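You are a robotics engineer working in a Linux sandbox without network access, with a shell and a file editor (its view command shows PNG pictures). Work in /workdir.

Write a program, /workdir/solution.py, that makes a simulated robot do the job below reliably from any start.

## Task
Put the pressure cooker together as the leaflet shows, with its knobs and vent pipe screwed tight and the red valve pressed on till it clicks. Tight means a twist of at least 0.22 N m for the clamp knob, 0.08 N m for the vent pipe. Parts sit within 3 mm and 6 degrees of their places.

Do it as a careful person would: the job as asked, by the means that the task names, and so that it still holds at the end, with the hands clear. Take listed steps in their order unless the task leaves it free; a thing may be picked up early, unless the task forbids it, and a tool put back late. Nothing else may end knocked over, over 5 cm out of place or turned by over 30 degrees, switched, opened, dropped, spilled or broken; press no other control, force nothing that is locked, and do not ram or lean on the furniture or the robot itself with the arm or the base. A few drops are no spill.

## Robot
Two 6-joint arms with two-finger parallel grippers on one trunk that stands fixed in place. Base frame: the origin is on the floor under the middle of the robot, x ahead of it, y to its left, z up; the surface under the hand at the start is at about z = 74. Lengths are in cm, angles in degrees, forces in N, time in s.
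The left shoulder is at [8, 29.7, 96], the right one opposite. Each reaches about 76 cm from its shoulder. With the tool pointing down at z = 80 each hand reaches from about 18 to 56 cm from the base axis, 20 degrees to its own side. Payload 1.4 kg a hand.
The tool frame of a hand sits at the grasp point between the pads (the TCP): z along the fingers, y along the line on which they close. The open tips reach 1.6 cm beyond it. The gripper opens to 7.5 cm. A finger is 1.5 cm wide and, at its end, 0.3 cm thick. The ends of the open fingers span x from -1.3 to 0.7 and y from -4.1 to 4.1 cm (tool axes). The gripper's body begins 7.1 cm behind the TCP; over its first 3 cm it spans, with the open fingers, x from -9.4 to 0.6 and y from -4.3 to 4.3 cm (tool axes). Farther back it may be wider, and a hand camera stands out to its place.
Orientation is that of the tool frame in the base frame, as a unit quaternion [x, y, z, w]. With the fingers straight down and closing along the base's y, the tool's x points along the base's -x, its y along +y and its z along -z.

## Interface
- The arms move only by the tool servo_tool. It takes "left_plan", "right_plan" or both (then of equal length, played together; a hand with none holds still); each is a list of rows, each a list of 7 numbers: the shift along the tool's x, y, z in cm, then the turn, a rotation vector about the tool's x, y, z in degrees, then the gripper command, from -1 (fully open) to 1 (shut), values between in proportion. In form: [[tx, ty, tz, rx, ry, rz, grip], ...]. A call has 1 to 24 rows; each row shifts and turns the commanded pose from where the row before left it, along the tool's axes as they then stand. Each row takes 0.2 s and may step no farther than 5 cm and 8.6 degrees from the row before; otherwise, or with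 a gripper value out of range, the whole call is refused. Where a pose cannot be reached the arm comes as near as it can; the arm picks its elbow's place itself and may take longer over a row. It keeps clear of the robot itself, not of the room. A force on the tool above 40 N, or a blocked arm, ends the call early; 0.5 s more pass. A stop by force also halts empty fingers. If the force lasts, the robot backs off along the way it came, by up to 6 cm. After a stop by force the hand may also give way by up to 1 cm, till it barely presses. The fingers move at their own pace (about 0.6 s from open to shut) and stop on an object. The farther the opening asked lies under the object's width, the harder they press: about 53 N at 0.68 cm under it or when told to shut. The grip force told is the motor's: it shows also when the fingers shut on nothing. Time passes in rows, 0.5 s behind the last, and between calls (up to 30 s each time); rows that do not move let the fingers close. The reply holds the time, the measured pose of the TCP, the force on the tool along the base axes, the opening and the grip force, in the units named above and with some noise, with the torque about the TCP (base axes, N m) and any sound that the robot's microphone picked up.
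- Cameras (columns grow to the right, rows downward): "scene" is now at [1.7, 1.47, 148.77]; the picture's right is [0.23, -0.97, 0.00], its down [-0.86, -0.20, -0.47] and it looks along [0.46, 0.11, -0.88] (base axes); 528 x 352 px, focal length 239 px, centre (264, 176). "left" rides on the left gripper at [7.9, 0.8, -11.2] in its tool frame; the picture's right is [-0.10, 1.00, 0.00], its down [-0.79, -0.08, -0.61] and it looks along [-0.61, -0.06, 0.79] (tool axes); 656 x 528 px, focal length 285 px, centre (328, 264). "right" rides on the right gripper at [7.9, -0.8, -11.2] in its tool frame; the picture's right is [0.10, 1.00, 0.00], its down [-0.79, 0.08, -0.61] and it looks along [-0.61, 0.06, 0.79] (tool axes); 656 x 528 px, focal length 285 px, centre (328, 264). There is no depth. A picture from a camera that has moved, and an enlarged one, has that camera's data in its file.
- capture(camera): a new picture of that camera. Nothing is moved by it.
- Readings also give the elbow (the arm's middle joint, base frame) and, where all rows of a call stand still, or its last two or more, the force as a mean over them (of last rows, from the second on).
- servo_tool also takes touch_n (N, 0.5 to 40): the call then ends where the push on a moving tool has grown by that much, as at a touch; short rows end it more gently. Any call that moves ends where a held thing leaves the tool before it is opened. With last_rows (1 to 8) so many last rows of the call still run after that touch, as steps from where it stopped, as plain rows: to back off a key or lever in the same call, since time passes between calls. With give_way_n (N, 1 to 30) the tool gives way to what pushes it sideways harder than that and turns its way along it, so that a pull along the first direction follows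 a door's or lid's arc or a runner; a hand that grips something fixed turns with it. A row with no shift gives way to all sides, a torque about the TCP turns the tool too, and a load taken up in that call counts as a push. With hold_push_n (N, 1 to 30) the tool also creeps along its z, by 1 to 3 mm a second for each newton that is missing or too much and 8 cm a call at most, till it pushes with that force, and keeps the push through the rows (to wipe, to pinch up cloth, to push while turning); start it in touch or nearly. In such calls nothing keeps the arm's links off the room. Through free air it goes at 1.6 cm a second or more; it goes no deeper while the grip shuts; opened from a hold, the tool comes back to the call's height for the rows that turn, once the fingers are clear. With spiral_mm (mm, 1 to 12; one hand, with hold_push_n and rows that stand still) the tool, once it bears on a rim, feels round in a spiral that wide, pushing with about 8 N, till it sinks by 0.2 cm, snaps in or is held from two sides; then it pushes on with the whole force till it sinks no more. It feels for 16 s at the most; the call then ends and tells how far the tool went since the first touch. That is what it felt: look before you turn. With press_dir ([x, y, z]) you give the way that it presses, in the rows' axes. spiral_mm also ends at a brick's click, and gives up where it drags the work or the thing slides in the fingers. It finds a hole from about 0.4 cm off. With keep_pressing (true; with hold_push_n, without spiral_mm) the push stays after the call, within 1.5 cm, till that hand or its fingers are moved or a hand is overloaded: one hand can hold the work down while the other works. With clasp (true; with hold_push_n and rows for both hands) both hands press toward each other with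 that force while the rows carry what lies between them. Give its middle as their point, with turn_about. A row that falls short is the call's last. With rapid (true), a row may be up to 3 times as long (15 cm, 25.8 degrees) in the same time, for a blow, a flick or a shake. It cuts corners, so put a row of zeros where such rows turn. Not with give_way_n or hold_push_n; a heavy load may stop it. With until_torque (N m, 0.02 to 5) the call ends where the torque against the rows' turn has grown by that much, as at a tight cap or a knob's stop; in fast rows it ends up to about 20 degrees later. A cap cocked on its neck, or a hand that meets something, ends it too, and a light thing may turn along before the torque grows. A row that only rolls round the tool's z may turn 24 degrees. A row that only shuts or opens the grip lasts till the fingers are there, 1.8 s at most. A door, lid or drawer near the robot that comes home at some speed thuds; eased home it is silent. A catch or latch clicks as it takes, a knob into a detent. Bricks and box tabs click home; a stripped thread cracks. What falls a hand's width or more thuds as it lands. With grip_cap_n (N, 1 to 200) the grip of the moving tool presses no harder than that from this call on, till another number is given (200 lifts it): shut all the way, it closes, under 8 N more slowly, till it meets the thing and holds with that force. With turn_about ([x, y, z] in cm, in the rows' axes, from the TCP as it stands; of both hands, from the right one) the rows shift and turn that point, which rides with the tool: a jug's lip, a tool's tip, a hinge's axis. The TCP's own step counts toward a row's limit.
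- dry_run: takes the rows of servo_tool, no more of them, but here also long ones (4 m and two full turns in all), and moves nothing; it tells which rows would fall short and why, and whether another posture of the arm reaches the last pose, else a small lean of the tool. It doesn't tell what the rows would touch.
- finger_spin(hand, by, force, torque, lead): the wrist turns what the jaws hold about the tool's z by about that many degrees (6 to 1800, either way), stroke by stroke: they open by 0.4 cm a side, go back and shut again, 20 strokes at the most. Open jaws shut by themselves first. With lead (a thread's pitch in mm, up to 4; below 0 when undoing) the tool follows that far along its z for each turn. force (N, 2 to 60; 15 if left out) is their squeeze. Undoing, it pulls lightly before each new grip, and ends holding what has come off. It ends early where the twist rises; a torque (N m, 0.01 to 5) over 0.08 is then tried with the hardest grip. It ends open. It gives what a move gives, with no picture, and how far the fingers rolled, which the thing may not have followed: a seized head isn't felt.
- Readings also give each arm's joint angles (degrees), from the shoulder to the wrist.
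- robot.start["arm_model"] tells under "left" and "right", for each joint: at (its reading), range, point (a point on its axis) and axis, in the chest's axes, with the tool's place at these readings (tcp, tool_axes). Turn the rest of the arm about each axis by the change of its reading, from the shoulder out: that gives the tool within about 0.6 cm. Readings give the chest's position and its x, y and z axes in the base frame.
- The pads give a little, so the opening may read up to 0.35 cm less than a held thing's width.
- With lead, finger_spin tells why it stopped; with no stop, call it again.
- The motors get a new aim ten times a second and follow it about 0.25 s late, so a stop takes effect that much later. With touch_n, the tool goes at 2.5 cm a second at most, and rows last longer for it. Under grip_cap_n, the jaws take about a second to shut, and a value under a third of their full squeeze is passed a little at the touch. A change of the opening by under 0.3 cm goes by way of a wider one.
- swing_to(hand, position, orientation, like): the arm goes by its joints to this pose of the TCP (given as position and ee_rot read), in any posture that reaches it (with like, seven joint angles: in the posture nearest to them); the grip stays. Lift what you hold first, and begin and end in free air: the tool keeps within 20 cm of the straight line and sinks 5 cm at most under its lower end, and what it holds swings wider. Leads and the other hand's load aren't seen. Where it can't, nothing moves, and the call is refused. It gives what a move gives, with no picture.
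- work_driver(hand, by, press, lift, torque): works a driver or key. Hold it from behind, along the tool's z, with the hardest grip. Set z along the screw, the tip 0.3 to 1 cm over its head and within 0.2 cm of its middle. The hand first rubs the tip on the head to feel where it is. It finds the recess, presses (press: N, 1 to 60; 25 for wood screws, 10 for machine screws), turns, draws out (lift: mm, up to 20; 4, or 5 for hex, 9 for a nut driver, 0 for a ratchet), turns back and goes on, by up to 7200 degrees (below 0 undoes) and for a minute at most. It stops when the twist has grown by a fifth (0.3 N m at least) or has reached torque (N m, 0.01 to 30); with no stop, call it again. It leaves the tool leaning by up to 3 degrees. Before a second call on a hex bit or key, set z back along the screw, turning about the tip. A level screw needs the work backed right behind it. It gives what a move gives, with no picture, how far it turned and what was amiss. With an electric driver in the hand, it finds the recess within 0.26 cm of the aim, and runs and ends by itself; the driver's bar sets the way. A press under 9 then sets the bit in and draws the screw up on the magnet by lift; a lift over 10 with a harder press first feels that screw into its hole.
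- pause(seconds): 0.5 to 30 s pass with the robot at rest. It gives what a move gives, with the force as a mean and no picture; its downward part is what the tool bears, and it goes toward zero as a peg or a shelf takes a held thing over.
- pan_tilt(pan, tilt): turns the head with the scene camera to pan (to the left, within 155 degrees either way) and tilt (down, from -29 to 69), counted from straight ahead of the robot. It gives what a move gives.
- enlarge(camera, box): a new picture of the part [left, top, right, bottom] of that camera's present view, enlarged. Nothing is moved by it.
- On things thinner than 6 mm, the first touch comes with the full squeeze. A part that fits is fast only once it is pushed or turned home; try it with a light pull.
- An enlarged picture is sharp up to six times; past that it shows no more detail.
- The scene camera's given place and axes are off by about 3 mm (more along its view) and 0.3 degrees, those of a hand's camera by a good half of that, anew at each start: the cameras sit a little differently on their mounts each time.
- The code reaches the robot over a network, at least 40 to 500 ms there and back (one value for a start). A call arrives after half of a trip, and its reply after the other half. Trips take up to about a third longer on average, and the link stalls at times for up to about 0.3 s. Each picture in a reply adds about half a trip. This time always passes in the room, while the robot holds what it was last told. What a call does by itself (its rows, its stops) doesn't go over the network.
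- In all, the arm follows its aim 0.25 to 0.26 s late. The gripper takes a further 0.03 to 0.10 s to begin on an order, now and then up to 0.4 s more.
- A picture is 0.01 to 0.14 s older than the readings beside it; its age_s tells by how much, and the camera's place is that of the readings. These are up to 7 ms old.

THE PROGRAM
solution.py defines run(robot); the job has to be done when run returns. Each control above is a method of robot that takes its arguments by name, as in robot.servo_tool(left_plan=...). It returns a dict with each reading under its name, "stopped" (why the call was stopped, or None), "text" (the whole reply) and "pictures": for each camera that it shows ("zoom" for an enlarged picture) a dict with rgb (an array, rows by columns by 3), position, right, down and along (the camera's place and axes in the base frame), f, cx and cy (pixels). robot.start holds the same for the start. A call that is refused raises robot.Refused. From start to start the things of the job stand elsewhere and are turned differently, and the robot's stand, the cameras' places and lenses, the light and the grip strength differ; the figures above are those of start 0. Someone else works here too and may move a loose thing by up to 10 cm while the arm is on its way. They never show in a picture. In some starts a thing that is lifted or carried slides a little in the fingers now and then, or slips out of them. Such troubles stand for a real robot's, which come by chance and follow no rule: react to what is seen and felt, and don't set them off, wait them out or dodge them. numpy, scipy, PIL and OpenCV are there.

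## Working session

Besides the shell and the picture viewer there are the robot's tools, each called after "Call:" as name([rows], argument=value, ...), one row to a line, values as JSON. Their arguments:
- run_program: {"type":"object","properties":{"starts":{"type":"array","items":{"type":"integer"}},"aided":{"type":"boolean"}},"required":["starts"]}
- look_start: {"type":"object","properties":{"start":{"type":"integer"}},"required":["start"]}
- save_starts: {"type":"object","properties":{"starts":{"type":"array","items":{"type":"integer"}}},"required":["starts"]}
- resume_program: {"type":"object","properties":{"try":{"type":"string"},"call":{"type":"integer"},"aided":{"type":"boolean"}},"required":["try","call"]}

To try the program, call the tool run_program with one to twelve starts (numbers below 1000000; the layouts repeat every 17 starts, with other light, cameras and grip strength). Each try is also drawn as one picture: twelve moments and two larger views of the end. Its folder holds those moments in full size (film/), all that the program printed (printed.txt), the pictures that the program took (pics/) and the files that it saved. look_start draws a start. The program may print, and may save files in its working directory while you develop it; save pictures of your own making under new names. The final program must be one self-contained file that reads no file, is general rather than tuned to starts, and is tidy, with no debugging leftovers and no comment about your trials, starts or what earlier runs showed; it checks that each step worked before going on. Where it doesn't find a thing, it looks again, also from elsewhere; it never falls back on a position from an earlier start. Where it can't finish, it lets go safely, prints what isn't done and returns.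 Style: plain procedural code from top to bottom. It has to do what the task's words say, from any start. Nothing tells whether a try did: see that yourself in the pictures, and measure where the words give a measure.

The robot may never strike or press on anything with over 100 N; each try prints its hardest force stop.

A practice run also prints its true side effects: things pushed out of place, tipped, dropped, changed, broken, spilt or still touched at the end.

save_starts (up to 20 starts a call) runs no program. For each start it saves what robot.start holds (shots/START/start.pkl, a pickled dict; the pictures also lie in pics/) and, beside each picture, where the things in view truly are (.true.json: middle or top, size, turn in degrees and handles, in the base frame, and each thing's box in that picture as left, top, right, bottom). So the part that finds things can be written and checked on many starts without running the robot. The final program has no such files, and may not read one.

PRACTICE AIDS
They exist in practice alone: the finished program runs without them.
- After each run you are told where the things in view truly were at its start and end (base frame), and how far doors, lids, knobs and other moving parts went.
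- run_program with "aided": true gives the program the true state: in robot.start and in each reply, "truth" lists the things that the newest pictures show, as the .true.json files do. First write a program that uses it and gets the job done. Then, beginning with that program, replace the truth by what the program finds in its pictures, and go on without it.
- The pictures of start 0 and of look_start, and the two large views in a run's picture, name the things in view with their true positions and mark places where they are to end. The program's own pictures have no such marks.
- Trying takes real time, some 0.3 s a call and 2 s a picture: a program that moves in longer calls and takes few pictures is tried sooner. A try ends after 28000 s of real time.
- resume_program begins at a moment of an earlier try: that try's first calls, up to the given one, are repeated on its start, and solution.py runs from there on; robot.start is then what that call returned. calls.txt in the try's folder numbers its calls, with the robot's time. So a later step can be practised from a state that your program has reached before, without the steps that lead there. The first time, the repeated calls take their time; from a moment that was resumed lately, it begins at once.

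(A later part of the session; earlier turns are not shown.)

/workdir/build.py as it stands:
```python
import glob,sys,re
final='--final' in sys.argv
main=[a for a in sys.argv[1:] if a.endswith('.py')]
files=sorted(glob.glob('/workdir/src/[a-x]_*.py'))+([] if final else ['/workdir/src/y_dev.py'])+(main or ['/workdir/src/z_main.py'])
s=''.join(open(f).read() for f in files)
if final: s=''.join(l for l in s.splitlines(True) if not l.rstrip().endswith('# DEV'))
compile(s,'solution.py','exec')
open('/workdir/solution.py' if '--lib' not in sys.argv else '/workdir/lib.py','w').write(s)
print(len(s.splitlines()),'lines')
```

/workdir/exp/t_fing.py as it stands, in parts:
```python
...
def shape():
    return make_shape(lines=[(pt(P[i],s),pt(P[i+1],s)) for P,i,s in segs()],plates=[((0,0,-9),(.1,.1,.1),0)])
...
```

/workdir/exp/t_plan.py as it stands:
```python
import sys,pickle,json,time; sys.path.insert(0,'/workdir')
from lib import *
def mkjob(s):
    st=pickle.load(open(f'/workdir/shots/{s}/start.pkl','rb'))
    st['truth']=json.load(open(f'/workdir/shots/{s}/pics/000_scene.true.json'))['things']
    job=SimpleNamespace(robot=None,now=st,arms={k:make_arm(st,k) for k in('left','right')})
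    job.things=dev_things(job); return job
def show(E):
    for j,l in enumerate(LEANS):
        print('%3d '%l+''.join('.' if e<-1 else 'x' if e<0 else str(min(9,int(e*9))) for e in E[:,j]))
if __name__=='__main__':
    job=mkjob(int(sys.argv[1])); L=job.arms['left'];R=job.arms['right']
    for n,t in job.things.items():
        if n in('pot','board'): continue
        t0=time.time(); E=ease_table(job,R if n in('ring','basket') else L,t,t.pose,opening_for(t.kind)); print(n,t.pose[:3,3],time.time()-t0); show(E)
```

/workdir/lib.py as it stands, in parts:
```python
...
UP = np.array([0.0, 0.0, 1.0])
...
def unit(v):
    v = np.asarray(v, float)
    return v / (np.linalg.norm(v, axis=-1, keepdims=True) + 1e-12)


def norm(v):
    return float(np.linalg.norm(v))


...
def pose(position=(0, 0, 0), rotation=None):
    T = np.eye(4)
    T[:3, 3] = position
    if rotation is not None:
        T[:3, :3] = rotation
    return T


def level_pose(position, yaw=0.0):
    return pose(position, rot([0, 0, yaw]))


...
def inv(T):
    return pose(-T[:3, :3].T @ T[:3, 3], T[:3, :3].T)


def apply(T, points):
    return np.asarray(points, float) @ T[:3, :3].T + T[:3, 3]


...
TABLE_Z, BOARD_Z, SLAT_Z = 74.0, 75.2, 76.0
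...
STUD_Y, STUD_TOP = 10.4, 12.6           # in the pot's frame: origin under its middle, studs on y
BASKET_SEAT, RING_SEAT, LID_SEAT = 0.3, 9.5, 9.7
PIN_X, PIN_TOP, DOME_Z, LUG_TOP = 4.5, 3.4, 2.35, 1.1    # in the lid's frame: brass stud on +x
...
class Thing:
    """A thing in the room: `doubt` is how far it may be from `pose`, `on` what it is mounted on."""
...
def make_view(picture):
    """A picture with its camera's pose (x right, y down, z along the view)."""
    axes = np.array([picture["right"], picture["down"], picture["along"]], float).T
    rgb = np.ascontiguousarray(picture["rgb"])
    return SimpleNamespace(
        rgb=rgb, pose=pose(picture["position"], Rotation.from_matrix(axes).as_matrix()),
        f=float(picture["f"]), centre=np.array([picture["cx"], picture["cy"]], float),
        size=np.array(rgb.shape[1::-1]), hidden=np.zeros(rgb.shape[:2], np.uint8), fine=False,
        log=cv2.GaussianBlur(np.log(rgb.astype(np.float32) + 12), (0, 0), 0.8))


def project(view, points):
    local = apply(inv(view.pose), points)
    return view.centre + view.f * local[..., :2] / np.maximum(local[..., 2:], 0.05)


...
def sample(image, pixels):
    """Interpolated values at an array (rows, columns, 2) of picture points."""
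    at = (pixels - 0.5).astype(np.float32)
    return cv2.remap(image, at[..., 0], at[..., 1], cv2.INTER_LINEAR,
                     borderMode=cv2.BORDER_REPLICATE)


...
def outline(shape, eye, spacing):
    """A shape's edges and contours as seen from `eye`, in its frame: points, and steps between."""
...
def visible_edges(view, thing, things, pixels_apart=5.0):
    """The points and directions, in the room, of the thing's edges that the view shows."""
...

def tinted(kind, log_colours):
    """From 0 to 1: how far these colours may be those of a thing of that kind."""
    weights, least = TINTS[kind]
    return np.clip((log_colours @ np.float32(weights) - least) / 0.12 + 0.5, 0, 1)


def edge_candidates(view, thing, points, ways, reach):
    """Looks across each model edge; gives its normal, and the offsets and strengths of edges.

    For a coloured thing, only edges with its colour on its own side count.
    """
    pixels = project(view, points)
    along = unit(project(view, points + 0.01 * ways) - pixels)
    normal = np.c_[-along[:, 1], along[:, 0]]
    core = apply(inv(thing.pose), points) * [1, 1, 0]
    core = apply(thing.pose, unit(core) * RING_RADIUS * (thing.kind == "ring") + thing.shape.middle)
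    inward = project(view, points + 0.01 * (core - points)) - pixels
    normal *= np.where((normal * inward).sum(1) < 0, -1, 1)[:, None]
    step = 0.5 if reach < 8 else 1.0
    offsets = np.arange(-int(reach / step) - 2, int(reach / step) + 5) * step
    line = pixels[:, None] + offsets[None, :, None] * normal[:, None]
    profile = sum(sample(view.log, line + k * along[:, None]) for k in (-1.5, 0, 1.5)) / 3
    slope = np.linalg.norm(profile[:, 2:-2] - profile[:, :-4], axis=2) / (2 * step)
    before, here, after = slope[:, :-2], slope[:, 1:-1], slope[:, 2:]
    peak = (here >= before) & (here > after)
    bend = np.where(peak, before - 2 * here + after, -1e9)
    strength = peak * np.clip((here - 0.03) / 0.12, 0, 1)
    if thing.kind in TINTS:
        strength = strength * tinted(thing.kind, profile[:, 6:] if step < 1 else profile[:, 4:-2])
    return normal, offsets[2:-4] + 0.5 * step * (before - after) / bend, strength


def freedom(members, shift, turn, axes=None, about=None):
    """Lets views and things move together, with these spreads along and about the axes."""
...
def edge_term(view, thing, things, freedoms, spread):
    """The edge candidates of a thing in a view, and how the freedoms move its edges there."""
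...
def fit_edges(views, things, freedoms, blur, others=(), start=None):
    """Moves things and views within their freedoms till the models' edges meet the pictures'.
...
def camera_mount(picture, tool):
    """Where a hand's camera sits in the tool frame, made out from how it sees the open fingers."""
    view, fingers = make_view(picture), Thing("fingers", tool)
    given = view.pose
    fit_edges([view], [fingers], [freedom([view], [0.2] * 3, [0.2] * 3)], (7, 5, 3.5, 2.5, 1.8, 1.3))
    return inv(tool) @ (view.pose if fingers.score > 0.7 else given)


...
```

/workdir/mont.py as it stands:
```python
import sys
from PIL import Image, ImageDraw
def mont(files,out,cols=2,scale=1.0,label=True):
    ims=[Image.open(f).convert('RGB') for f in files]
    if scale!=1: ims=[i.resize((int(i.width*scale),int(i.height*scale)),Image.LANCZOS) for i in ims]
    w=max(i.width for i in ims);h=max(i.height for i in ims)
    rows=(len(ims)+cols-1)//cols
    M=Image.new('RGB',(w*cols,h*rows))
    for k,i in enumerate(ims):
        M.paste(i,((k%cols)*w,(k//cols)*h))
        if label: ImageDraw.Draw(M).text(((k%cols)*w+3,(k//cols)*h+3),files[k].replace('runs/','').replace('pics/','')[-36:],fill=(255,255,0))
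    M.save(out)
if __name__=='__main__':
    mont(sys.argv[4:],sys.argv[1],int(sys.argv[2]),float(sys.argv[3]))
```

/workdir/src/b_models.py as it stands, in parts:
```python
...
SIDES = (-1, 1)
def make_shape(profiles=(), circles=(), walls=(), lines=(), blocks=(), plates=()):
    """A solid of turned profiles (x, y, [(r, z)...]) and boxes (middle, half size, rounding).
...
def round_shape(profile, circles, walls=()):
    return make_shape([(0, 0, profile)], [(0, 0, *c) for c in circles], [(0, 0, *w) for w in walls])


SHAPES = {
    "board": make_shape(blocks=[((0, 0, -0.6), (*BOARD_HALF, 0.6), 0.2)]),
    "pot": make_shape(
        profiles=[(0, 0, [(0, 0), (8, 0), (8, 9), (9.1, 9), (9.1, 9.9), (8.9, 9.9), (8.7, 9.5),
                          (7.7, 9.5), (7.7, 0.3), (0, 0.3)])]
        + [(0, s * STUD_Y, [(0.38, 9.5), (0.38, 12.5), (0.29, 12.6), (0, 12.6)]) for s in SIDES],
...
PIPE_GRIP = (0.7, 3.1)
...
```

Call:
resume_program(try="017_start2", call=489, aided=true)

```text
start 2: the program crashed; ended at 720 s after 21 calls; force stops 0; side effects: none; picture: runs/018_start2/film.png
truly, at the start (base frame, cm): pressure cooker pot middle [55.0, 1.6, 81.5], turned -90.0 degrees; steamer basket middle [44.0, -20.4, 79.1], turned -90.0 degrees; sealing ring middle [60.5, -32.4, 76.4], turned -90.0 degrees; pressure cooker lid middle [59.5, 30.1, 77.9], turned -90.0 degrees; pressure weight middle [38.3, 36.4, 76.6], turned -122.0 degrees; clamp knob middle [40.0, 43.3, 76.5], turned 18.0 degrees; clamp knob middle [36.3, 21.4, 76.5], turned 50.0 degrees; vent pipe middle [39.4, 15.5, 77.2], turned -22.0 degrees; safety valve middle [37.5, 11.6, 76.1], turned 140.0 degrees; draining board middle [53.0, -0.4, 75.0], turned -90.0 degrees
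truly, at the end (base frame, cm): pressure cooker pot middle [49.9, 6.8, 81.5], turned -101.0 degrees; pressure cooker lid middle [49.9, 6.9, 87.6], turned -101.0 degrees; pressure weight middle [38.3, 36.4, 76.6], turned -122.0 degrees; clamp knob middle [51.8, 17.0, 87.3], turned -32.0 degrees; clamp knob middle [47.9, -3.4, 87.3], turned -43.0 degrees; vent pipe middle [54.2, 6.0, 89.6], turned -32.0 degrees; safety valve middle [39.0, 9.0, 76.1], turned 146.0 degrees; draining board middle [53.0, -0.4, 75.0], turned -90.0 degrees; cooker leaflet middle [84.2, -4.5, 87.3], turned -90.0 degrees
[492 705s] look OK 3 hand [-0.01 -0.04 -0.03] [-0.02 -0.06 -0.07] pot:0.79/190 lid:0.71/889 knob:0.80/60 knob:0.83/144 vent:0.82/180(0.15) board:0.82/147
[492 705s] line_up vent 1.5 miss [ 0.04 -0.2  -0.04] [-1.36  0.41  0.  ]
[496 708s] look OK 2 hand [0.1  0.16 0.02] [-0.08 -0.1   0.07] pot:0.78/189 lid:0.71/887 knob:0.84/60 knob:0.83/142 vent:0.84/178(0.24) board:0.81/143
[496 708s] line_up vent 1.5 miss [ 0.12  0.02 -0.05] [ 0.23 -0.4  -0.  ]
[500 710s] look OK 2 hand [-0.02  0.03  0.02] [ 0.07 -0.02  0.04] pot:0.78/190 lid:0.70/887 knob:0.83/59 knob:0.84/143 vent:0.83/178 board:0.83/140
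[500 710s] line_up vent 1.5 miss [-0.01 -0.09 -0.11] [ 0.38 -0.45 -0.  ]
[501 713s] call 4 [53.9   6.4  90.05] F [-0.7 -0.2 -1.5] T [ 0.02 -0.06 -0.01] gap 2.24 stopped in row 4 (left hand): the force on the tool changed by as much as was asked; the commanded pose now lies on the row's line, as far along as the tool got ["stopped in row 4 (left hand): the force on the tool changed by as much as was asked; the commanded pose now lies on the row's line, as far along as the tool got"]
lower 0.7830082397473745
[503 713s] look OK 2 hand [-0.03  0.01 -0.02] [ 0.04 -0.17 -0.03] pot:0.79/2 lid:0.64/527 knob:0.82/62 knob:0.80/81 vent:0.83/173 board:0.81/78
[503 713s] done 0 rel seat [ 0.25 -0.13  0.78] lean 1.1 [88.2, 92.2] tilt 0 rel yaw 69.0 pot [49.9, 6.8, 81.5] -101.0
[505 716s] screw vent left 45.0 37.5 -90.0
[505 716s] travel [ 12.   -55.01 100.99] via 0 lack 0.0
[507 718s] travel [53.83  6.06 94.61] via 0 lack 0.0
[510 720s] look FAIL 8 hand [-0.26  0.11 -0.03] [-0.12 -0.12 -0.2 ] pot:0.78/7(0.17) lid:0.67/548(0.17) knob:0.77/21(0.18) knob:0.81/94(0.15) vent:0.54/189(0.33) board:0.81/115
Traceback (most recent call last):
  File "solution.py", line 1307, in run
    arm = screw(job, v, sV, 7, 0.12)
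  File "solution.py", line 1126, in screw
    come_over(job, arm, thing, (first + last) / 2, lean)
    ~~~~~~~~~^^^^^^^^^^^^^^^^^^^^^^^^^^^^^^^^^^^^^^^^^^^
  File "solution.py", line 1108, in come_over
    raise Lost(thing)
<run_path>.Lost: <<run_path>.Thing object at 0x7f04ceff28b0>
```

```bash
cd /workdir && grep -v "look OK\|CHECKP" $(ls -d runs/*/ | tail -1)printed.txt | cut -c1-200
```

```text
[492 705s] line_up vent 1.5 miss [ 0.04 -0.2  -0.04] [-1.36  0.41  0.  ]
[496 708s] line_up vent 1.5 miss [ 0.12  0.02 -0.05] [ 0.23 -0.4  -0.  ]
[500 710s] line_up vent 1.5 miss [-0.01 -0.09 -0.11] [ 0.38 -0.45 -0.  ]
[501 713s] call 4 [53.9   6.4  90.05] F [-0.7 -0.2 -1.5] T [ 0.02 -0.06 -0.01] gap 2.24 stopped in row 4 (left hand): the force on the tool changed by as much as was asked; the commanded pose now lies
lower 0.7830082397473745
[503 713s] done 0 rel seat [ 0.25 -0.13  0.78] lean 1.1 [88.2, 92.2] tilt 0 rel yaw 69.0 pot [49.9, 6.8, 81.5] -101.0
[505 716s] screw vent left 45.0 37.5 -90.0
[505 716s] travel [ 12.   -55.01 100.99] via 0 lack 0.0
[507 718s] travel [53.83  6.06 94.61] via 0 lack 0.0
[510 720s] look FAIL 8 hand [-0.26  0.11 -0.03] [-0.12 -0.12 -0.2 ] pot:0.78/7(0.17) lid:0.67/548(0.17) knob:0.77/21(0.18) knob:0.81/94(0.15) vent:0.54/189(0.33) board:0.81/115
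Traceback (most recent call last):
  File "solution.py", line 1307, in run
    arm = screw(job, v, sV, 7, 0.12)
  File "solution.py", line 1126, in screw
    come_over(job, arm, thing, (first + last) / 2, lean)
    ~~~~~~~~~^^^^^^^^^^^^^^^^^^^^^^^^^^^^^^^^^^^^^^^^^^^
  File "solution.py", line 1108, in come_over
    raise Lost(thing)
<run_path>.Lost: <<run_path>.Thing object at 0x7f04ceff28b0>
```

```bash
cd /workdir
cat exp/replay.py; cp src/c_vision.py /tmp/c_vision_old.py; python3 - <<'E'
p='/workdir/src/c_vision.py'; s=open(p).read()
s=s.replace("log=cv2.GaussianBlur(np.log(rgb.astype(np.float32) + 12), (0, 0), 0.8))","smooth=cv2.GaussianBlur(rgb.astype(np.float32) + 12, (0, 0), 0.8))")
s=s.replace("sample(view.log, line","sample(view.smooth, line")
s=s.replace("strength = peak * np.clip((here - 0.03) / 0.12, 0, 1)","strength = peak * np.clip((here / profile[:, 2:-4].mean(2) - 0.03) / 0.12, 0, 1)")
s=s.replace("def tinted(kind, log_colours):","def tinted(kind, colours):").replace("np.clip((log_colours @","np.clip((np.log(colours) @")
open(p,'w').write(s)
E
cat > exp/t_bias.py <<'E'
import sys; sys.path.insert(0,'/workdir')
from lib import *
import lib,glob
from multiprocessing import Pool
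def load(f):
    V,TH,truth,T=pickle.load(open(f,'rb')); views=[]
    for jpg,P,ff,c,hid,fine in V:
        v=make_view(dict(rgb=cv2.imdecode(jpg,1),position=P[:3,3],right=P[:3,0],down=P[:3,1],along=P[:3,2],f=ff,cx=c[0],cy=c[1])); v.hidden=cv2.imdecode(hid,0); v.fine=fine; views.append(v)
    return views,TH,truth
def one(a):
    f,kind,xy=a
    views,TH,truth=load(f); views=[v for v in views if v.size[1]>400]
    th=[Thing(k,P) for k,P,_,_ in TH if k not in ('ring','basket')]
    pot=next(t for t in th if t.kind=='pot'); lid=next(t for t in th if t.kind=='lid')
    part=min((t for t in th if t.kind==kind),key=lambda t:norm(apply(pot.pose,[*xy,11])-t.pose[:3,3]))
    if norm(apply(inv(pot.pose),part.pose[:3,3])[:2]-xy)>.6: return None
    o=min((o for o in truth if o['name'].endswith('knob' if kind=='knob' else 'pipe')),key=lambda o:norm(part.pose[:3,3]-o['centre']))
    if o['foot_top_z'][0]>(86.9 if kind=='knob' else 88.3): return None
    lid.pose=pot.pose@pose(LID_SEAT*UP)
    T=[pot,lid,part]
    fit_edges(views,T,[freedom(views,[.3]*3,[1]*3,about=part.pose[:3,3]),freedom([part],[.3]*3,[1]*3),freedom([lid],[.1,.1,.1],[.1,.1,.5])],(5,3.5,2.5,1.8,1.3,1.3),[t for t in th if t not in T])
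    ref=pot.pose@pose([*xy,0]) if kind=='knob' else lid.pose@pose([*xy,0])
    d=part.pose[:3,3]-ref[:3,3]; w=unit((part.pose[:3,3]-views[0].pose[:3,3])*[1,1,0])
    return d@w,np.cross(w,d)[2],part.pose[2,3]-o['foot_top_z'][0],part.score,lid.score,lid.pose[2,3]-BOARD_Z
if __name__=='__main__':
  with Pool(8) as p:
    for run,kind,xy in (('014','knob',(0,STUD_Y)),('015','knob',(0,-STUD_Y)),('017','knob',(0,STUD_Y)),('01[78]','vent',(PIN_X,0))):
        r=np.array([x for x in p.map(one,[(f,kind,xy) for f in sorted(glob.glob(f'/workdir/runs/{run}_start2/looks/*.pkl')) if '0514' not in f and '0510' not in f]) if x])
        print(run,kind,len(r),'along,side,z,score,lidscore,lidz',r.mean(0),'sd',r.std(0))
E
nproc; python3 build.py --lib; python3 exp/t_bias.py; cp src/c_vision.py /tmp/c_vision_new.py; cp /tmp/c_vision_old.py src/c_vision.py; python3 build.py --lib; echo OLD;  python3 exp/t_bias.py; cp /tmp/c_vision_new.py src/c_vision.py; python3 build.py --lib
```

```text
from t_plan import *
import glob,lib
def load_look(f):
    V,TT,truth,tool=pickle.load(open(f,'rb')); views=[]
    for rgb,P,fl,c,h,fine in V:
        v=make_view(dict(rgb=cv2.imdecode(rgb,1),position=P[:3,3],right=P[:3,0],down=P[:3,1],along=P[:3,2],f=fl,cx=c[0],cy=c[1])); v.hidden=cv2.imdecode(h,0); v.fine=fine; views.append(v)
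    things=[]
    for kind,P,used,held in TT:
        t=Thing(kind,P); t.used=used; t.held=held; things.append(t)
    return views,things,truth,tool
if __name__=='__main__':
    ims=[]
    for n in (63,67,77,111):
        views,things,truth,tool=load_look(f'/workdir/runs/010_start2/looks/{n:04d}.pkl')
        ring=[t for t in things if t.kind=='ring'][0]; used=[t for t in things if t.used]; p0=ring.pose.copy()
        f=lambda:[freedom([ring],[.25,.1,.25],[2.7,4,2.7],tool,apply(tool,PAD)) if ring.held else freedom([ring],[.3,.3,.2],[3,3,3])]
        ok,_=best_fit(views,used,[t for t in things if not t.used],f,[[ring]])
        print(n,ok,DEV.fit[0],[(t.kind,round(float(t.score),2)) for t in used if t.seen],apply(ring.pose,[0,0,.4]),[o['centre'] for o in truth or [] if 'ring' in o['name']])
        ims.append(dev_overlay(views[0],used)[::-1,::-1])
    cv2.imwrite('/tmp/m.png',np.vstack([np.hstack(ims[:2]),np.hstack(ims[2:])])[...,::-1])
2
1288 lines
014 knob 28 along,side,z,score,lidscore,lidz [ 0.13 -0.01 -0.14  0.83  0.75  9.62] sd [0.06 0.02 0.04 0.03 0.03 0.06]
015 knob 19 along,side,z,score,lidscore,lidz [ 0.14 -0.   -0.    0.83  0.73  9.76] sd [0.02 0.02 0.04 0.01 0.01 0.03]
017 knob 17 along,side,z,score,lidscore,lidz [ 0.06 -0.01 -0.1   0.64  0.57  9.76] sd [0.08 0.1  0.12 0.35 0.27 0.06]
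01[78] vent 5 along,side,z,score,lidscore,lidz [ 0.17 -0.03  0.01  0.79  0.64  9.78] sd [0.08 0.05 0.05 0.02 0.01 0.01]
1288 lines
OLD
014 knob 28 along,side,z,score,lidscore,lidz [ 0.15 -0.01 -0.15  0.83  0.76  9.64] sd [0.06 0.03 0.04 0.03 0.03 0.06]
015 knob 19 along,side,z,score,lidscore,lidz [ 0.17 -0.   -0.02  0.83  0.73  9.76] sd [0.02 0.02 0.04 0.01 0.01 0.03]
017 knob 17 along,side,z,score,lidscore,lidz [ 0.05 -0.   -0.11  0.64  0.58  9.76] sd [0.09 0.09 0.13 0.35 0.28 0.06]
01[78] vent 5 along,side,z,score,lidscore,lidz [ 0.21 -0.04 -0.02  0.82  0.65  9.77] sd [0.08 0.06 0.05 0.01 0.01 0.  ]
1288 lines
```

```bash
cd /workdir && python3 mont.py /tmp/m.png 1 1.1 runs/014_start2/looks/0229_left.jpg runs/015_start2/looks/0331_right.jpg 2>/dev/null || ls runs/015_start2/looks | tr '\n' ' '
```

```text
(no output)
```

View /tmp/m.png

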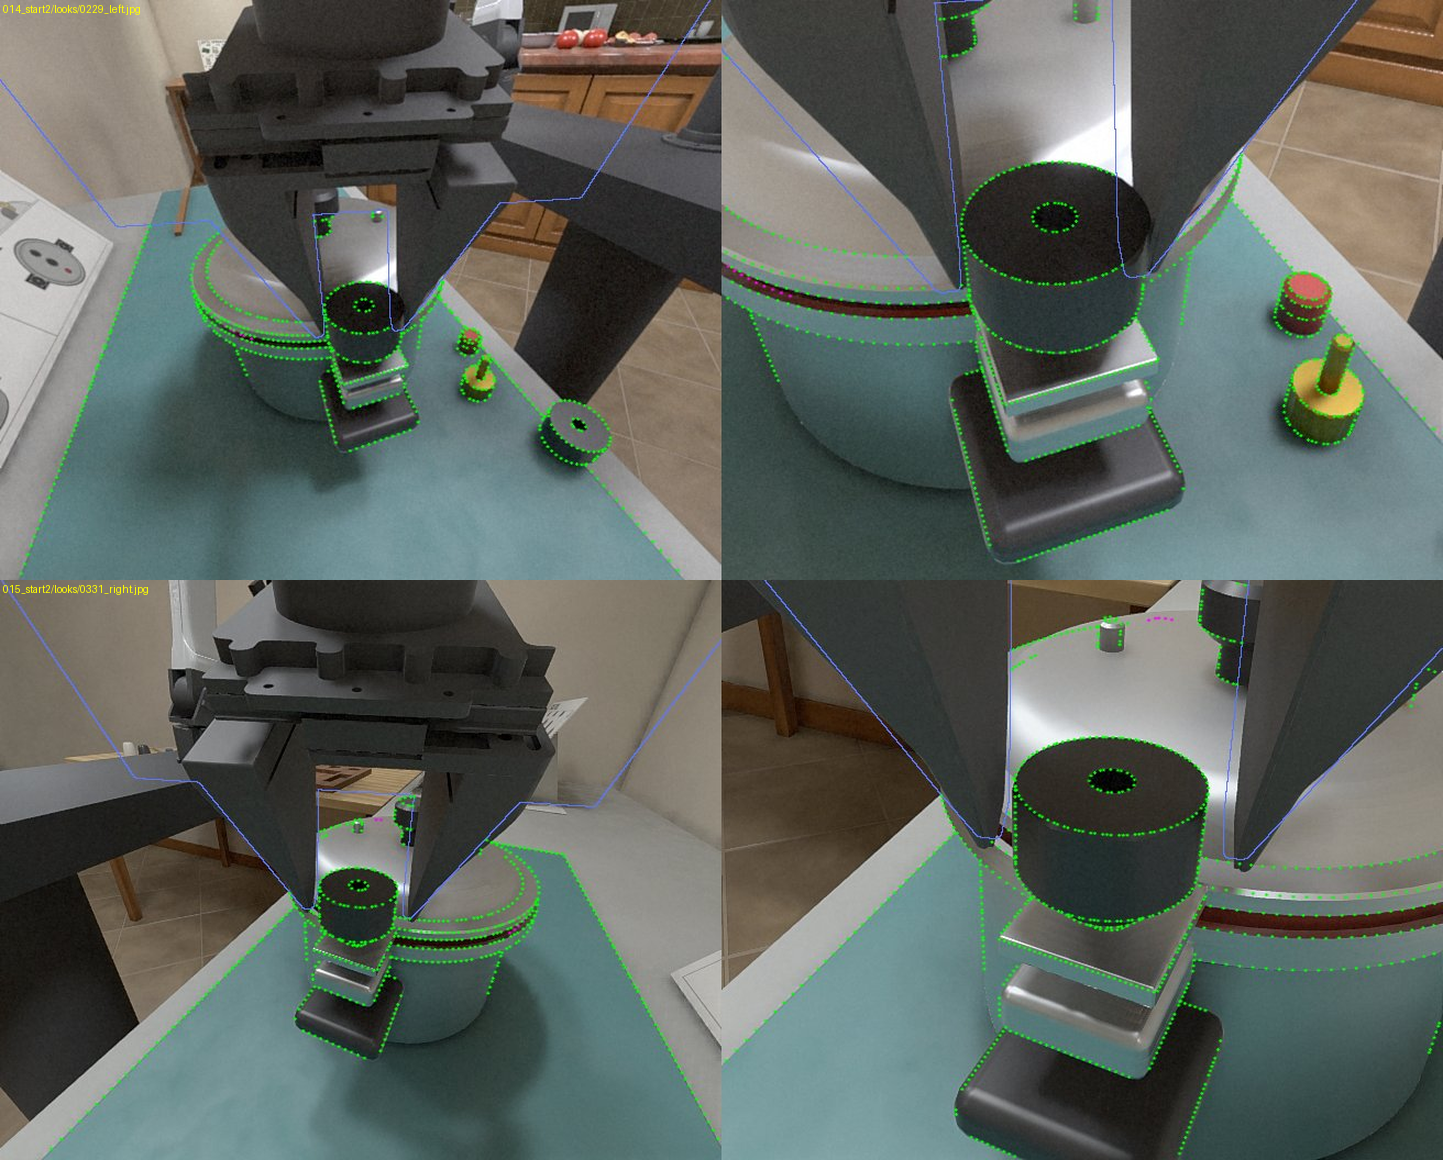

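```bash
cd /workdir && cat > exp/bundle.py <<'E'
import sys; sys.path.insert(0,'/workdir'); sys.path.insert(0,'/workdir/exp')
from t_bias import *
import json
P0=dict(rim_r=9.1,rim_top=9.9,rim_low=9.0,in_r=7.7,ledge=9.5,body_r=8.0,stud_r=.38,stud_y=10.4,stud_top=12.6,stud_tip=.29,
 bl_out=12.0,bl_top=9.49,bl_low=8.35,bl_w=1.6,bl_rd=.25,ha_out=12.78,ha_top=6.82,ha_low=5.62,ha_w=2.33,ha_rd=.45,
 fl_r=8.9,fl_top=1.1,fl_low=.64,dome_r=7.9,lk_r=1.54,lk_low=3.96,lk_hi=5.2,lk_tr=1.3,lk_top=5.5,nk_r=.84,nk_z=2.42,pin_x=4.5,br_r=.29,st_r=.35,br_top=3.4,st_top=3.4,br_tip=.22,st_tip=.22,lug_w=1.6,lug_out=12.,lug_top=1.1,hole=.52,
 k_r=1.76,k_cr=1.0,k_ch=.8,k_top=2.6,k_bore=.42,v_r=1.14,v_h=1.6,v_pr=.35,v_tip=.25,v_top=4.0,
 a_r=.9,a_mid=1.0,a_hi=1.7,a_tr=.7,a_top=1.9,w_r=1.4,w_mid=1.7,w_hi=2.65,w_tr=1.15,w_top=2.9,lid_seat=9.7)
try: P0.update(json.load(open('/workdir/exp/bundle.json')))
except FileNotFoundError: pass
N=list(P0)
def shapes(d):
    p=SimpleNamespace(**d); S={}
    def blk(s,out,top,low,w,rd,inn): return ((0,s*(out+inn)/2,(top+low)/2),(w,(out-inn)/2,(top-low)/2),rd)
    S['pot']=make_shape(profiles=[(0,0,[(0,0),(p.body_r,0),(p.body_r,p.rim_low),(p.rim_r,p.rim_low),(p.rim_r,p.rim_top),(8.9,p.rim_top),(8.7,p.ledge),(p.in_r,p.ledge),(p.in_r,.3),(0,.3)])]+[(0,s*p.stud_y,[(p.stud_r,9.5),(p.stud_r,p.stud_top-.1),(p.stud_tip,p.stud_top),(0,p.stud_top)]) for s in SIDES],
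      circles=[(0,0,p.rim_r,p.rim_top),(0,0,p.in_r,p.ledge+.01),(0,0,p.rim_r,p.rim_low)]+[(0,s*p.stud_y,p.stud_tip,p.stud_top) for s in SIDES],
      walls=[(0,0,p.rim_r,p.rim_low,p.rim_top),(0,0,p.body_r,1,9)]+[(0,s*p.stud_y,p.stud_r,9.5,12.45) for s in SIDES],
      blocks=[blk(s,p.bl_out,p.bl_top,p.bl_low,p.bl_w,p.bl_rd,8.8) for s in SIDES]+[blk(s,p.ha_out,p.ha_top,p.ha_low,p.ha_w,p.ha_rd,7.9) for s in SIDES])
    S['lid']=make_shape(profiles=[(0,0,[(0,0),(7.4,0),(7.4,p.fl_low),(p.fl_r,p.fl_low),(p.fl_r,p.fl_top),(p.dome_r,p.fl_top),(6.8,1.9),(5,2.32),(p.nk_r,p.nk_z-.02),(p.nk_r,3.5),(p.lk_r,p.lk_low),(p.lk_r,p.lk_hi),(p.lk_tr,p.lk_top),(0,p.lk_top)])]+[(s*p.pin_x,0,[(.28,2.3),(.28,3.2),(.2,3.3),(0,3.3)]) for s in SIDES],
      circles=[(0,0,p.fl_r,p.fl_top),(0,0,p.fl_r,p.fl_low),(0,0,p.dome_r,p.fl_top+.02),(0,0,p.lk_r,p.lk_low),(0,0,p.lk_tr,p.lk_top),(0,0,p.nk_r,p.nk_z),(p.pin_x,0,p.br_tip,p.br_top),(-p.pin_x,0,p.st_tip,p.st_top)]+[(0,s*p.stud_y,p.hole,p.lug_top) for s in SIDES],
      walls=[(0,0,p.lk_r,p.lk_low,p.lk_hi),(0,0,p.nk_r,2.4,3.5),(p.pin_x,0,p.br_r,2.4,3.2),(-p.pin_x,0,p.st_r,2.4,3.1)],
      lines=[((-p.lug_w,p.lug_out*s,z),(p.lug_w,p.lug_out*s,z)) for s in SIDES for z in (p.lug_top,p.fl_low)]+[((p.lug_w*t,9*s,z),(p.lug_w*t,p.lug_out*s,z)) for s in SIDES for t in SIDES for z in (p.lug_top,p.fl_low)],
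      plates=[((0,s*(p.lug_out+8.6)/2,(p.lug_top+p.fl_low)/2),(p.lug_w,(p.lug_out-8.6)/2,(p.lug_top-p.fl_low)/2),0) for s in SIDES])
    S['knob']=round_shape([(0,0),(p.k_cr,0),(p.k_cr,p.k_ch),(p.k_r,p.k_ch),(p.k_r,p.k_top),(0,p.k_top)],[(.5,0),(p.k_cr,0),(p.k_r,p.k_ch),(p.k_r,p.k_top),(p.k_bore,p.k_top)],[(p.k_cr,0,p.k_ch),(p.k_r,p.k_ch,p.k_top)])
    S['vent']=round_shape([(0,0),(p.v_r,0),(p.v_r,p.v_h),(p.v_pr,p.v_h),(p.v_pr,p.v_top-.1),(p.v_tip,p.v_top),(0,p.v_top)],[(.4,0),(p.v_r,0),(p.v_r,p.v_h),(p.v_pr,p.v_h+.01),(p.v_tip,p.v_top)],[(p.v_r,0,p.v_h),(p.v_pr,p.v_h,p.v_top-.1)])
    S['valve']=round_shape([(0,0),(p.a_r,0),(p.a_r,p.a_hi),(p.a_tr,p.a_top),(0,p.a_top)],[(.45,0),(p.a_r,0),(p.a_r,p.a_mid),(p.a_r,p.a_hi),(p.a_tr,p.a_top)],[(p.a_r,0,p.a_hi)])
    S['weight']=round_shape([(0,0),(p.w_r,0),(p.w_r,p.w_hi),(p.w_tr,p.w_top),(0,p.w_top)],[(.45,0),(p.w_r,0),(p.w_r,p.w_mid),(p.w_r,p.w_hi),(p.w_tr,p.w_top)],[(p.w_r,0,p.w_hi)])
    return S
NAME=dict(pot=' pot',lid=' lid',knob='knob',vent='pipe',valve='alve',weight='ight')
def one(a):
    f,d=a; S=shapes(d); SHAPES.update(S); D=[shapes({**d,n:d[n]+1e-5}) for n in N]
    views,TH,truth=load(f)
    if not truth: return None
    if len(views)>1 and views[-1].size[1]<400: views=views[:-1]
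    th=[];use=[];fr=[];seated=[]
    for k,P,used,held in TH:
        t=Thing(k,P); th.append(t); t.held=held; t.o=None
        if k in NAME:
            c=apply(P,t.shape.middle); L=[o for o in truth if o['name'].endswith(NAME[k]) and norm(c-o['centre'])<1.0]
            if L: t.o=L[0]; use.append(t)
    pot=next((t for t in use if t.kind=='pot'),None); lid=next((t for t in use if t.kind=='lid'),None)
    for t in use:
        o=t.o
        if o['tilt']>0 or (t.held and not (t.kind=='knob' and o['foot_top_z'][0]<86.8 and o['foot_top_z'][0]>85)): fr.append(freedom([t],[.3]*3,[2]*3)); continue
        z=o['foot_top_z'][0]; t.pose=level_pose([*o['centre'][:2],BOARD_Z if abs(z-75.2)<.06 else z],o['yaw']+90)
        if t.kind=='knob' and pot and 85<z<86.9:
            y=np.sign(apply(inv(pot.pose),t.pose[:3,3])[1]); t.pose=pot.pose@pose([0,y*d['stud_y'],z-BOARD_Z]); fr.append(freedom([t],[.01,.01,.03],[.1]*3)); seated.append((t,'stud_y',y*pot.pose[:3,1]))
        elif t.kind in('vent','valve','weight') and lid and z>85 and o['foot_top_z'][0]<(87.7 if t.kind!='weight' else 90):
            x=-1 if t.kind=='valve' else 1; t.pose=lid.pose@pose([x*d['pin_x'],0,z-lid.pose[2,3]]); fr.append(freedom([t],[.03,.03,.03],[.5]*3)); seated.append((t,'pin_x',x*lid.pose[:3,0]))
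        elif t.kind=='lid' and pot and abs(z-84.9)<.06:
            t.pose[2,3]=BOARD_Z+d['lid_seat']; fr.append(freedom([t],[.04,.04,.01],[.05,.05,.4])); t.seat=True
        else: fr.append(freedom([t],[.035,.035,.01],[.05,.05,.4]))
    for F in fr:
        for t,n,w in seated:
            if F.members[0] is (pot if n=='stud_y' else lid): F.members.append(t)
    if not use: return None
    fr.insert(0,freedom(views,[.5]*3,[1.5]*3,about=views[0].pose[:3,3]+14*views[0].pose[:3,2]))
    fit_edges(views,use,fr,(7,5,3.5,2.5,1.8,1.3),[t for t in th if t not in use])
    m=6*len(fr); H=np.zeros((m+len(N),)*2); H[:m,:m]=np.eye(m); g=np.zeros(m+len(N))
    for v in views:
        for t in use:
            if t.score<.55: continue
            eye=apply(inv(t.pose),v.pose[:3,3]); sp=3*max(norm(eye),10)/v.f
            base=outline(t.shape,eye,sp)[0]; pts,ways=visible_edges(v,t,th)
            if not len(pts): continue
            idx=np.linalg.norm(apply(t.pose,base)[None]-pts[:,None],axis=2).argmin(1)
            _,J,off,st=edge_term(v,t,th,fr,1.8); nrm=edge_candidates(v,t,pts,ways,3)[0]; px=project(v,pts)
            K=np.zeros((len(pts),len(N)))
            for i,n in enumerate(N):
                b=outline(D[i][t.kind],eye,sp)[0] if D[i][t.kind].skin.sum()!=t.shape.skin.sum() or t.kind=='lid' else base
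                if len(b)!=len(base): continue
                q=apply(t.pose,b[idx])+sum(w*1e-5 for u,nn,w in seated if u is t and nn==n)+(1e-5*UP if n=='lid_seat' and hasattr(t,'seat') else 0)
                K[:,i]=((project(v,q)-project(v,apply(t.pose,base[idx])))*nrm).sum(1)/1e-5
            K[np.abs(K)>300]=0
            w=st*np.exp(-.5*(off/1.8)**2); su=w.sum(1); r=(w*off).sum(1)/(su+1e-9); W=su/(su+.15)*.12
            A=np.c_[J,K]; H+=A.T@(A*W[:,None]); g+=A.T@(W*r)
    X=np.linalg.solve(H[:m,:m],np.c_[H[:m,m:],g[:m]])
    return H[m:,m:]-H[m:,:m]@X[:,:-1],g[m:]-H[m:,:m]@X[:,-1],[(t.kind,t.score) for t in use if t.seen>50]
if __name__=='__main__':
    files=[f for pat in sys.argv[2:] for f in sorted(glob.glob('/workdir/runs/'+pat+'/looks/*.pkl'))]
    files=files[::max(1,len(files)//110)]; d=dict(P0); first=dict(d); print(len(files))
    with Pool(2) as pool:
      for it in range(int(sys.argv[1])):
        R=[r for r in pool.map(one,[(f,d) for f in files]) if r]
        H=sum(r[0] for r in R)*.3+np.eye(len(N))/.1**2; g=sum(r[1] for r in R)*.3-np.array([d[n]-first[n] for n in N])/.1**2
        x=np.linalg.solve(H,g); sd=np.sqrt(np.diag(np.linalg.inv(H)))
        d={n:float(d[n]+1.3*v) for n,v in zip(N,x)}
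        print(it,{k:round(float(np.mean([s for r in R for kk,s in r[2] if kk==k] or [0])),3) for k in NAME},round(abs(x).max(),3),flush=True)
    print(' '.join(f'{n}={d[n]:.2f}({d[n]-first[n]:+.2f}±{s:.2f})' for n,s in zip(N,sd)))
    json.dump(d,open('/workdir/exp/bundle.json','w'))
E
time OMP_NUM_THREADS=1 OPENBLAS_NUM_THREADS=1 python3 exp/bundle.py 4 '011_*' '01[4578]_*' 2>&1 | tail -20
```

```text
158
0 {'pot': 0.787, 'lid': 0.728, 'knob': 0.826, 'vent': 0.785, 'valve': 0.677, 'weight': 0.772} 0.053
1 {'pot': 0.788, 'lid': 0.746, 'knob': 0.829, 'vent': 0.787, 'valve': 0.691, 'weight': 0.781} 0.025
2 {'pot': 0.795, 'lid': 0.751, 'knob': 0.829, 'vent': 0.785, 'valve': 0.671, 'weight': 0.776} 0.031
3 {'pot': 0.793, 'lid': 0.75, 'knob': 0.83, 'vent': 0.784, 'valve': 0.681, 'weight': 0.774} 0.015
rim_r=9.10(-0.00±0.10) rim_top=9.84(-0.06±0.01) rim_low=8.93(-0.07±0.01) in_r=7.70(+0.00±0.10) ledge=9.45(-0.05±0.01) body_r=8.00(+0.00±0.10) stud_r=0.38(+0.00±0.10) stud_y=10.41(+0.01±0.01) stud_top=12.55(-0.05±0.02) stud_tip=0.29(+0.00±0.10) bl_out=12.00(+0.00±0.10) bl_top=9.38(-0.11±0.02) bl_low=8.25(-0.10±0.01) bl_w=1.60(+0.00±0.10) bl_rd=0.25(+0.00±0.10) ha_out=12.78(+0.00±0.10) ha_top=6.81(-0.01±0.01) ha_low=5.53(-0.09±0.02) ha_w=2.33(+0.00±0.10) ha_rd=0.45(+0.00±0.10) fl_r=8.87(-0.03±0.01) fl_top=1.10(-0.00±0.03) fl_low=0.56(-0.08±0.03) dome_r=7.92(+0.02±0.01) lk_r=1.59(+0.05±0.00) lk_low=4.00(+0.04±0.03) lk_hi=5.20(-0.00±0.10) lk_tr=1.30(+0.00±0.00) lk_top=5.52(+0.02±0.03) nk_r=0.88(+0.04±0.00) nk_z=2.40(-0.02±0.03) pin_x=4.42(-0.08±0.01) br_r=0.29(+0.00±0.01) st_r=0.38(+0.03±0.01) br_top=3.46(+0.06±0.03) st_top=3.32(-0.08±0.03) br_tip=0.21(-0.01±0.01) st_tip=0.32(+0.10±0.01) lug_w=1.56(-0.04±0.00) lug_out=11.97(-0.03±0.01) lug_top=1.06(-0.04±0.03) hole=0.53(+0.01±0.01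) k_r=1.75(-0.01±0.00) k_cr=1.00(+0.00±0.10) k_ch=0.76(-0.04±0.01) k_top=2.52(-0.08±0.01) k_bore=0.42(+0.00±0.10) v_r=1.14(+0.00±0.10) v_h=1.57(-0.03±0.01) v_pr=0.35(+0.00±0.10) v_tip=0.25(+0.00±0.10) v_top=3.93(-0.07±0.02) a_r=0.88(-0.02±0.01) a_mid=1.00(+0.00±0.10) a_hi=1.64(-0.06±0.02) a_tr=0.71(+0.01±0.01) a_top=1.87(-0.03±0.02) w_r=1.40(+0.00±0.10) w_mid=1.70(+0.00±0.10) w_hi=2.57(-0.08±0.03) w_tr=1.15(+0.00±0.10) w_top=2.89(-0.01±0.03) lid_seat=9.68(-0.02±0.03)
real	4m50.201s
user	9m15.892s
sys	0m7.543s
```

```bash
cd /workdir
sed -i "s/if D\[i\]\[t.kind\].skin.sum()!=t.shape.skin.sum() or t.kind=='lid' else base/if abs(D[i][t.kind].skin).sum()!=abs(t.shape.skin).sum() or t.kind=='lid' or n[-3:] in ('_rd','ore','mid') else base/" exp/bundle.py && time OMP_NUM_THREADS=1 OPENBLAS_NUM_THREADS=1 python3 exp/bundle.py 5 '011_*' '01[4578]_*' 2>&1 | tail -20
```

```text
158
0 {'pot': 0.793, 'lid': 0.75, 'knob': 0.832, 'vent': 0.781, 'valve': 0.694, 'weight': 0.771} 0.039
1 {'pot': 0.793, 'lid': 0.752, 'knob': 0.833, 'vent': 0.784, 'valve': 0.693, 'weight': 0.789} 0.012
2 {'pot': 0.793, 'lid': 0.752, 'knob': 0.833, 'vent': 0.785, 'valve': 0.694, 'weight': 0.781} 0.007
3 {'pot': 0.793, 'lid': 0.753, 'knob': 0.833, 'vent': 0.786, 'valve': 0.697, 'weight': 0.783} 0.006
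4 {'pot': 0.794, 'lid': 0.753, 'knob': 0.833, 'vent': 0.785, 'valve': 0.693, 'weight': 0.787} 0.005
rim_r=9.06(-0.04±0.01) rim_top=9.82(-0.01±0.02) rim_low=8.92(-0.01±0.02) in_r=7.67(-0.03±0.01) ledge=9.44(-0.01±0.02) body_r=7.95(-0.05±0.01) stud_r=0.38(-0.00±0.01) stud_y=10.38(-0.04±0.01) stud_top=12.52(-0.02±0.02) stud_tip=0.31(+0.02±0.02) bl_out=11.96(-0.04±0.01) bl_top=9.38(+0.01±0.03) bl_low=8.23(-0.02±0.02) bl_w=1.58(-0.02±0.01) bl_rd=0.27(+0.02±0.04) ha_out=12.73(-0.05±0.01) ha_top=6.81(-0.01±0.03) ha_low=5.58(+0.05±0.03) ha_w=2.35(+0.02±0.01) ha_rd=0.41(-0.04±0.04) fl_r=8.83(-0.05±0.01) fl_top=1.11(+0.01±0.03) fl_low=0.54(-0.02±0.03) dome_r=7.90(-0.02±0.01) lk_r=1.59(-0.00±0.00) lk_low=3.98(-0.02±0.03) lk_hi=5.20(-0.00±0.10) lk_tr=1.30(-0.00±0.00) lk_top=5.50(-0.02±0.03) nk_r=0.88(-0.00±0.00) nk_z=2.38(-0.01±0.03) pin_x=4.41(-0.01±0.01) br_r=0.29(-0.00±0.01) st_r=0.38(-0.00±0.01) br_top=3.47(+0.00±0.03) st_top=3.30(-0.02±0.03) br_tip=0.20(-0.01±0.01) st_tip=0.32(+0.00±0.01) lug_w=1.56(-0.00±0.00) lug_out=11.93(-0.04±0.01) lug_top=1.05(-0.02±0.03) hole=0.53(-0.00±0.01) k_r=1.74(-0.01±0.00) k_cr=0.96(-0.04±0.02) k_ch=0.76(+0.00±0.01) k_top=2.53(+0.00±0.01) k_bore=0.43(+0.01±0.00) v_r=1.13(-0.01±0.00) v_h=1.57(-0.01±0.01) v_pr=0.34(-0.02±0.00) v_tip=0.27(+0.02±0.01) v_top=3.89(-0.04±0.02) a_r=0.87(-0.01±0.01) a_mid=0.97(-0.03±0.03) a_hi=1.62(-0.01±0.03) a_tr=0.71(-0.00±0.01) a_top=1.86(-0.01±0.02) w_r=1.39(-0.01±0.01) w_mid=1.65(-0.05±0.04) w_hi=2.54(-0.03±0.03) w_tr=1.13(-0.02±0.02) w_top=2.86(-0.03±0.03) lid_seat=9.67(-0.02±0.03)
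real	6m54.124s
user	13m9.779s
sys	0m8.575s
```

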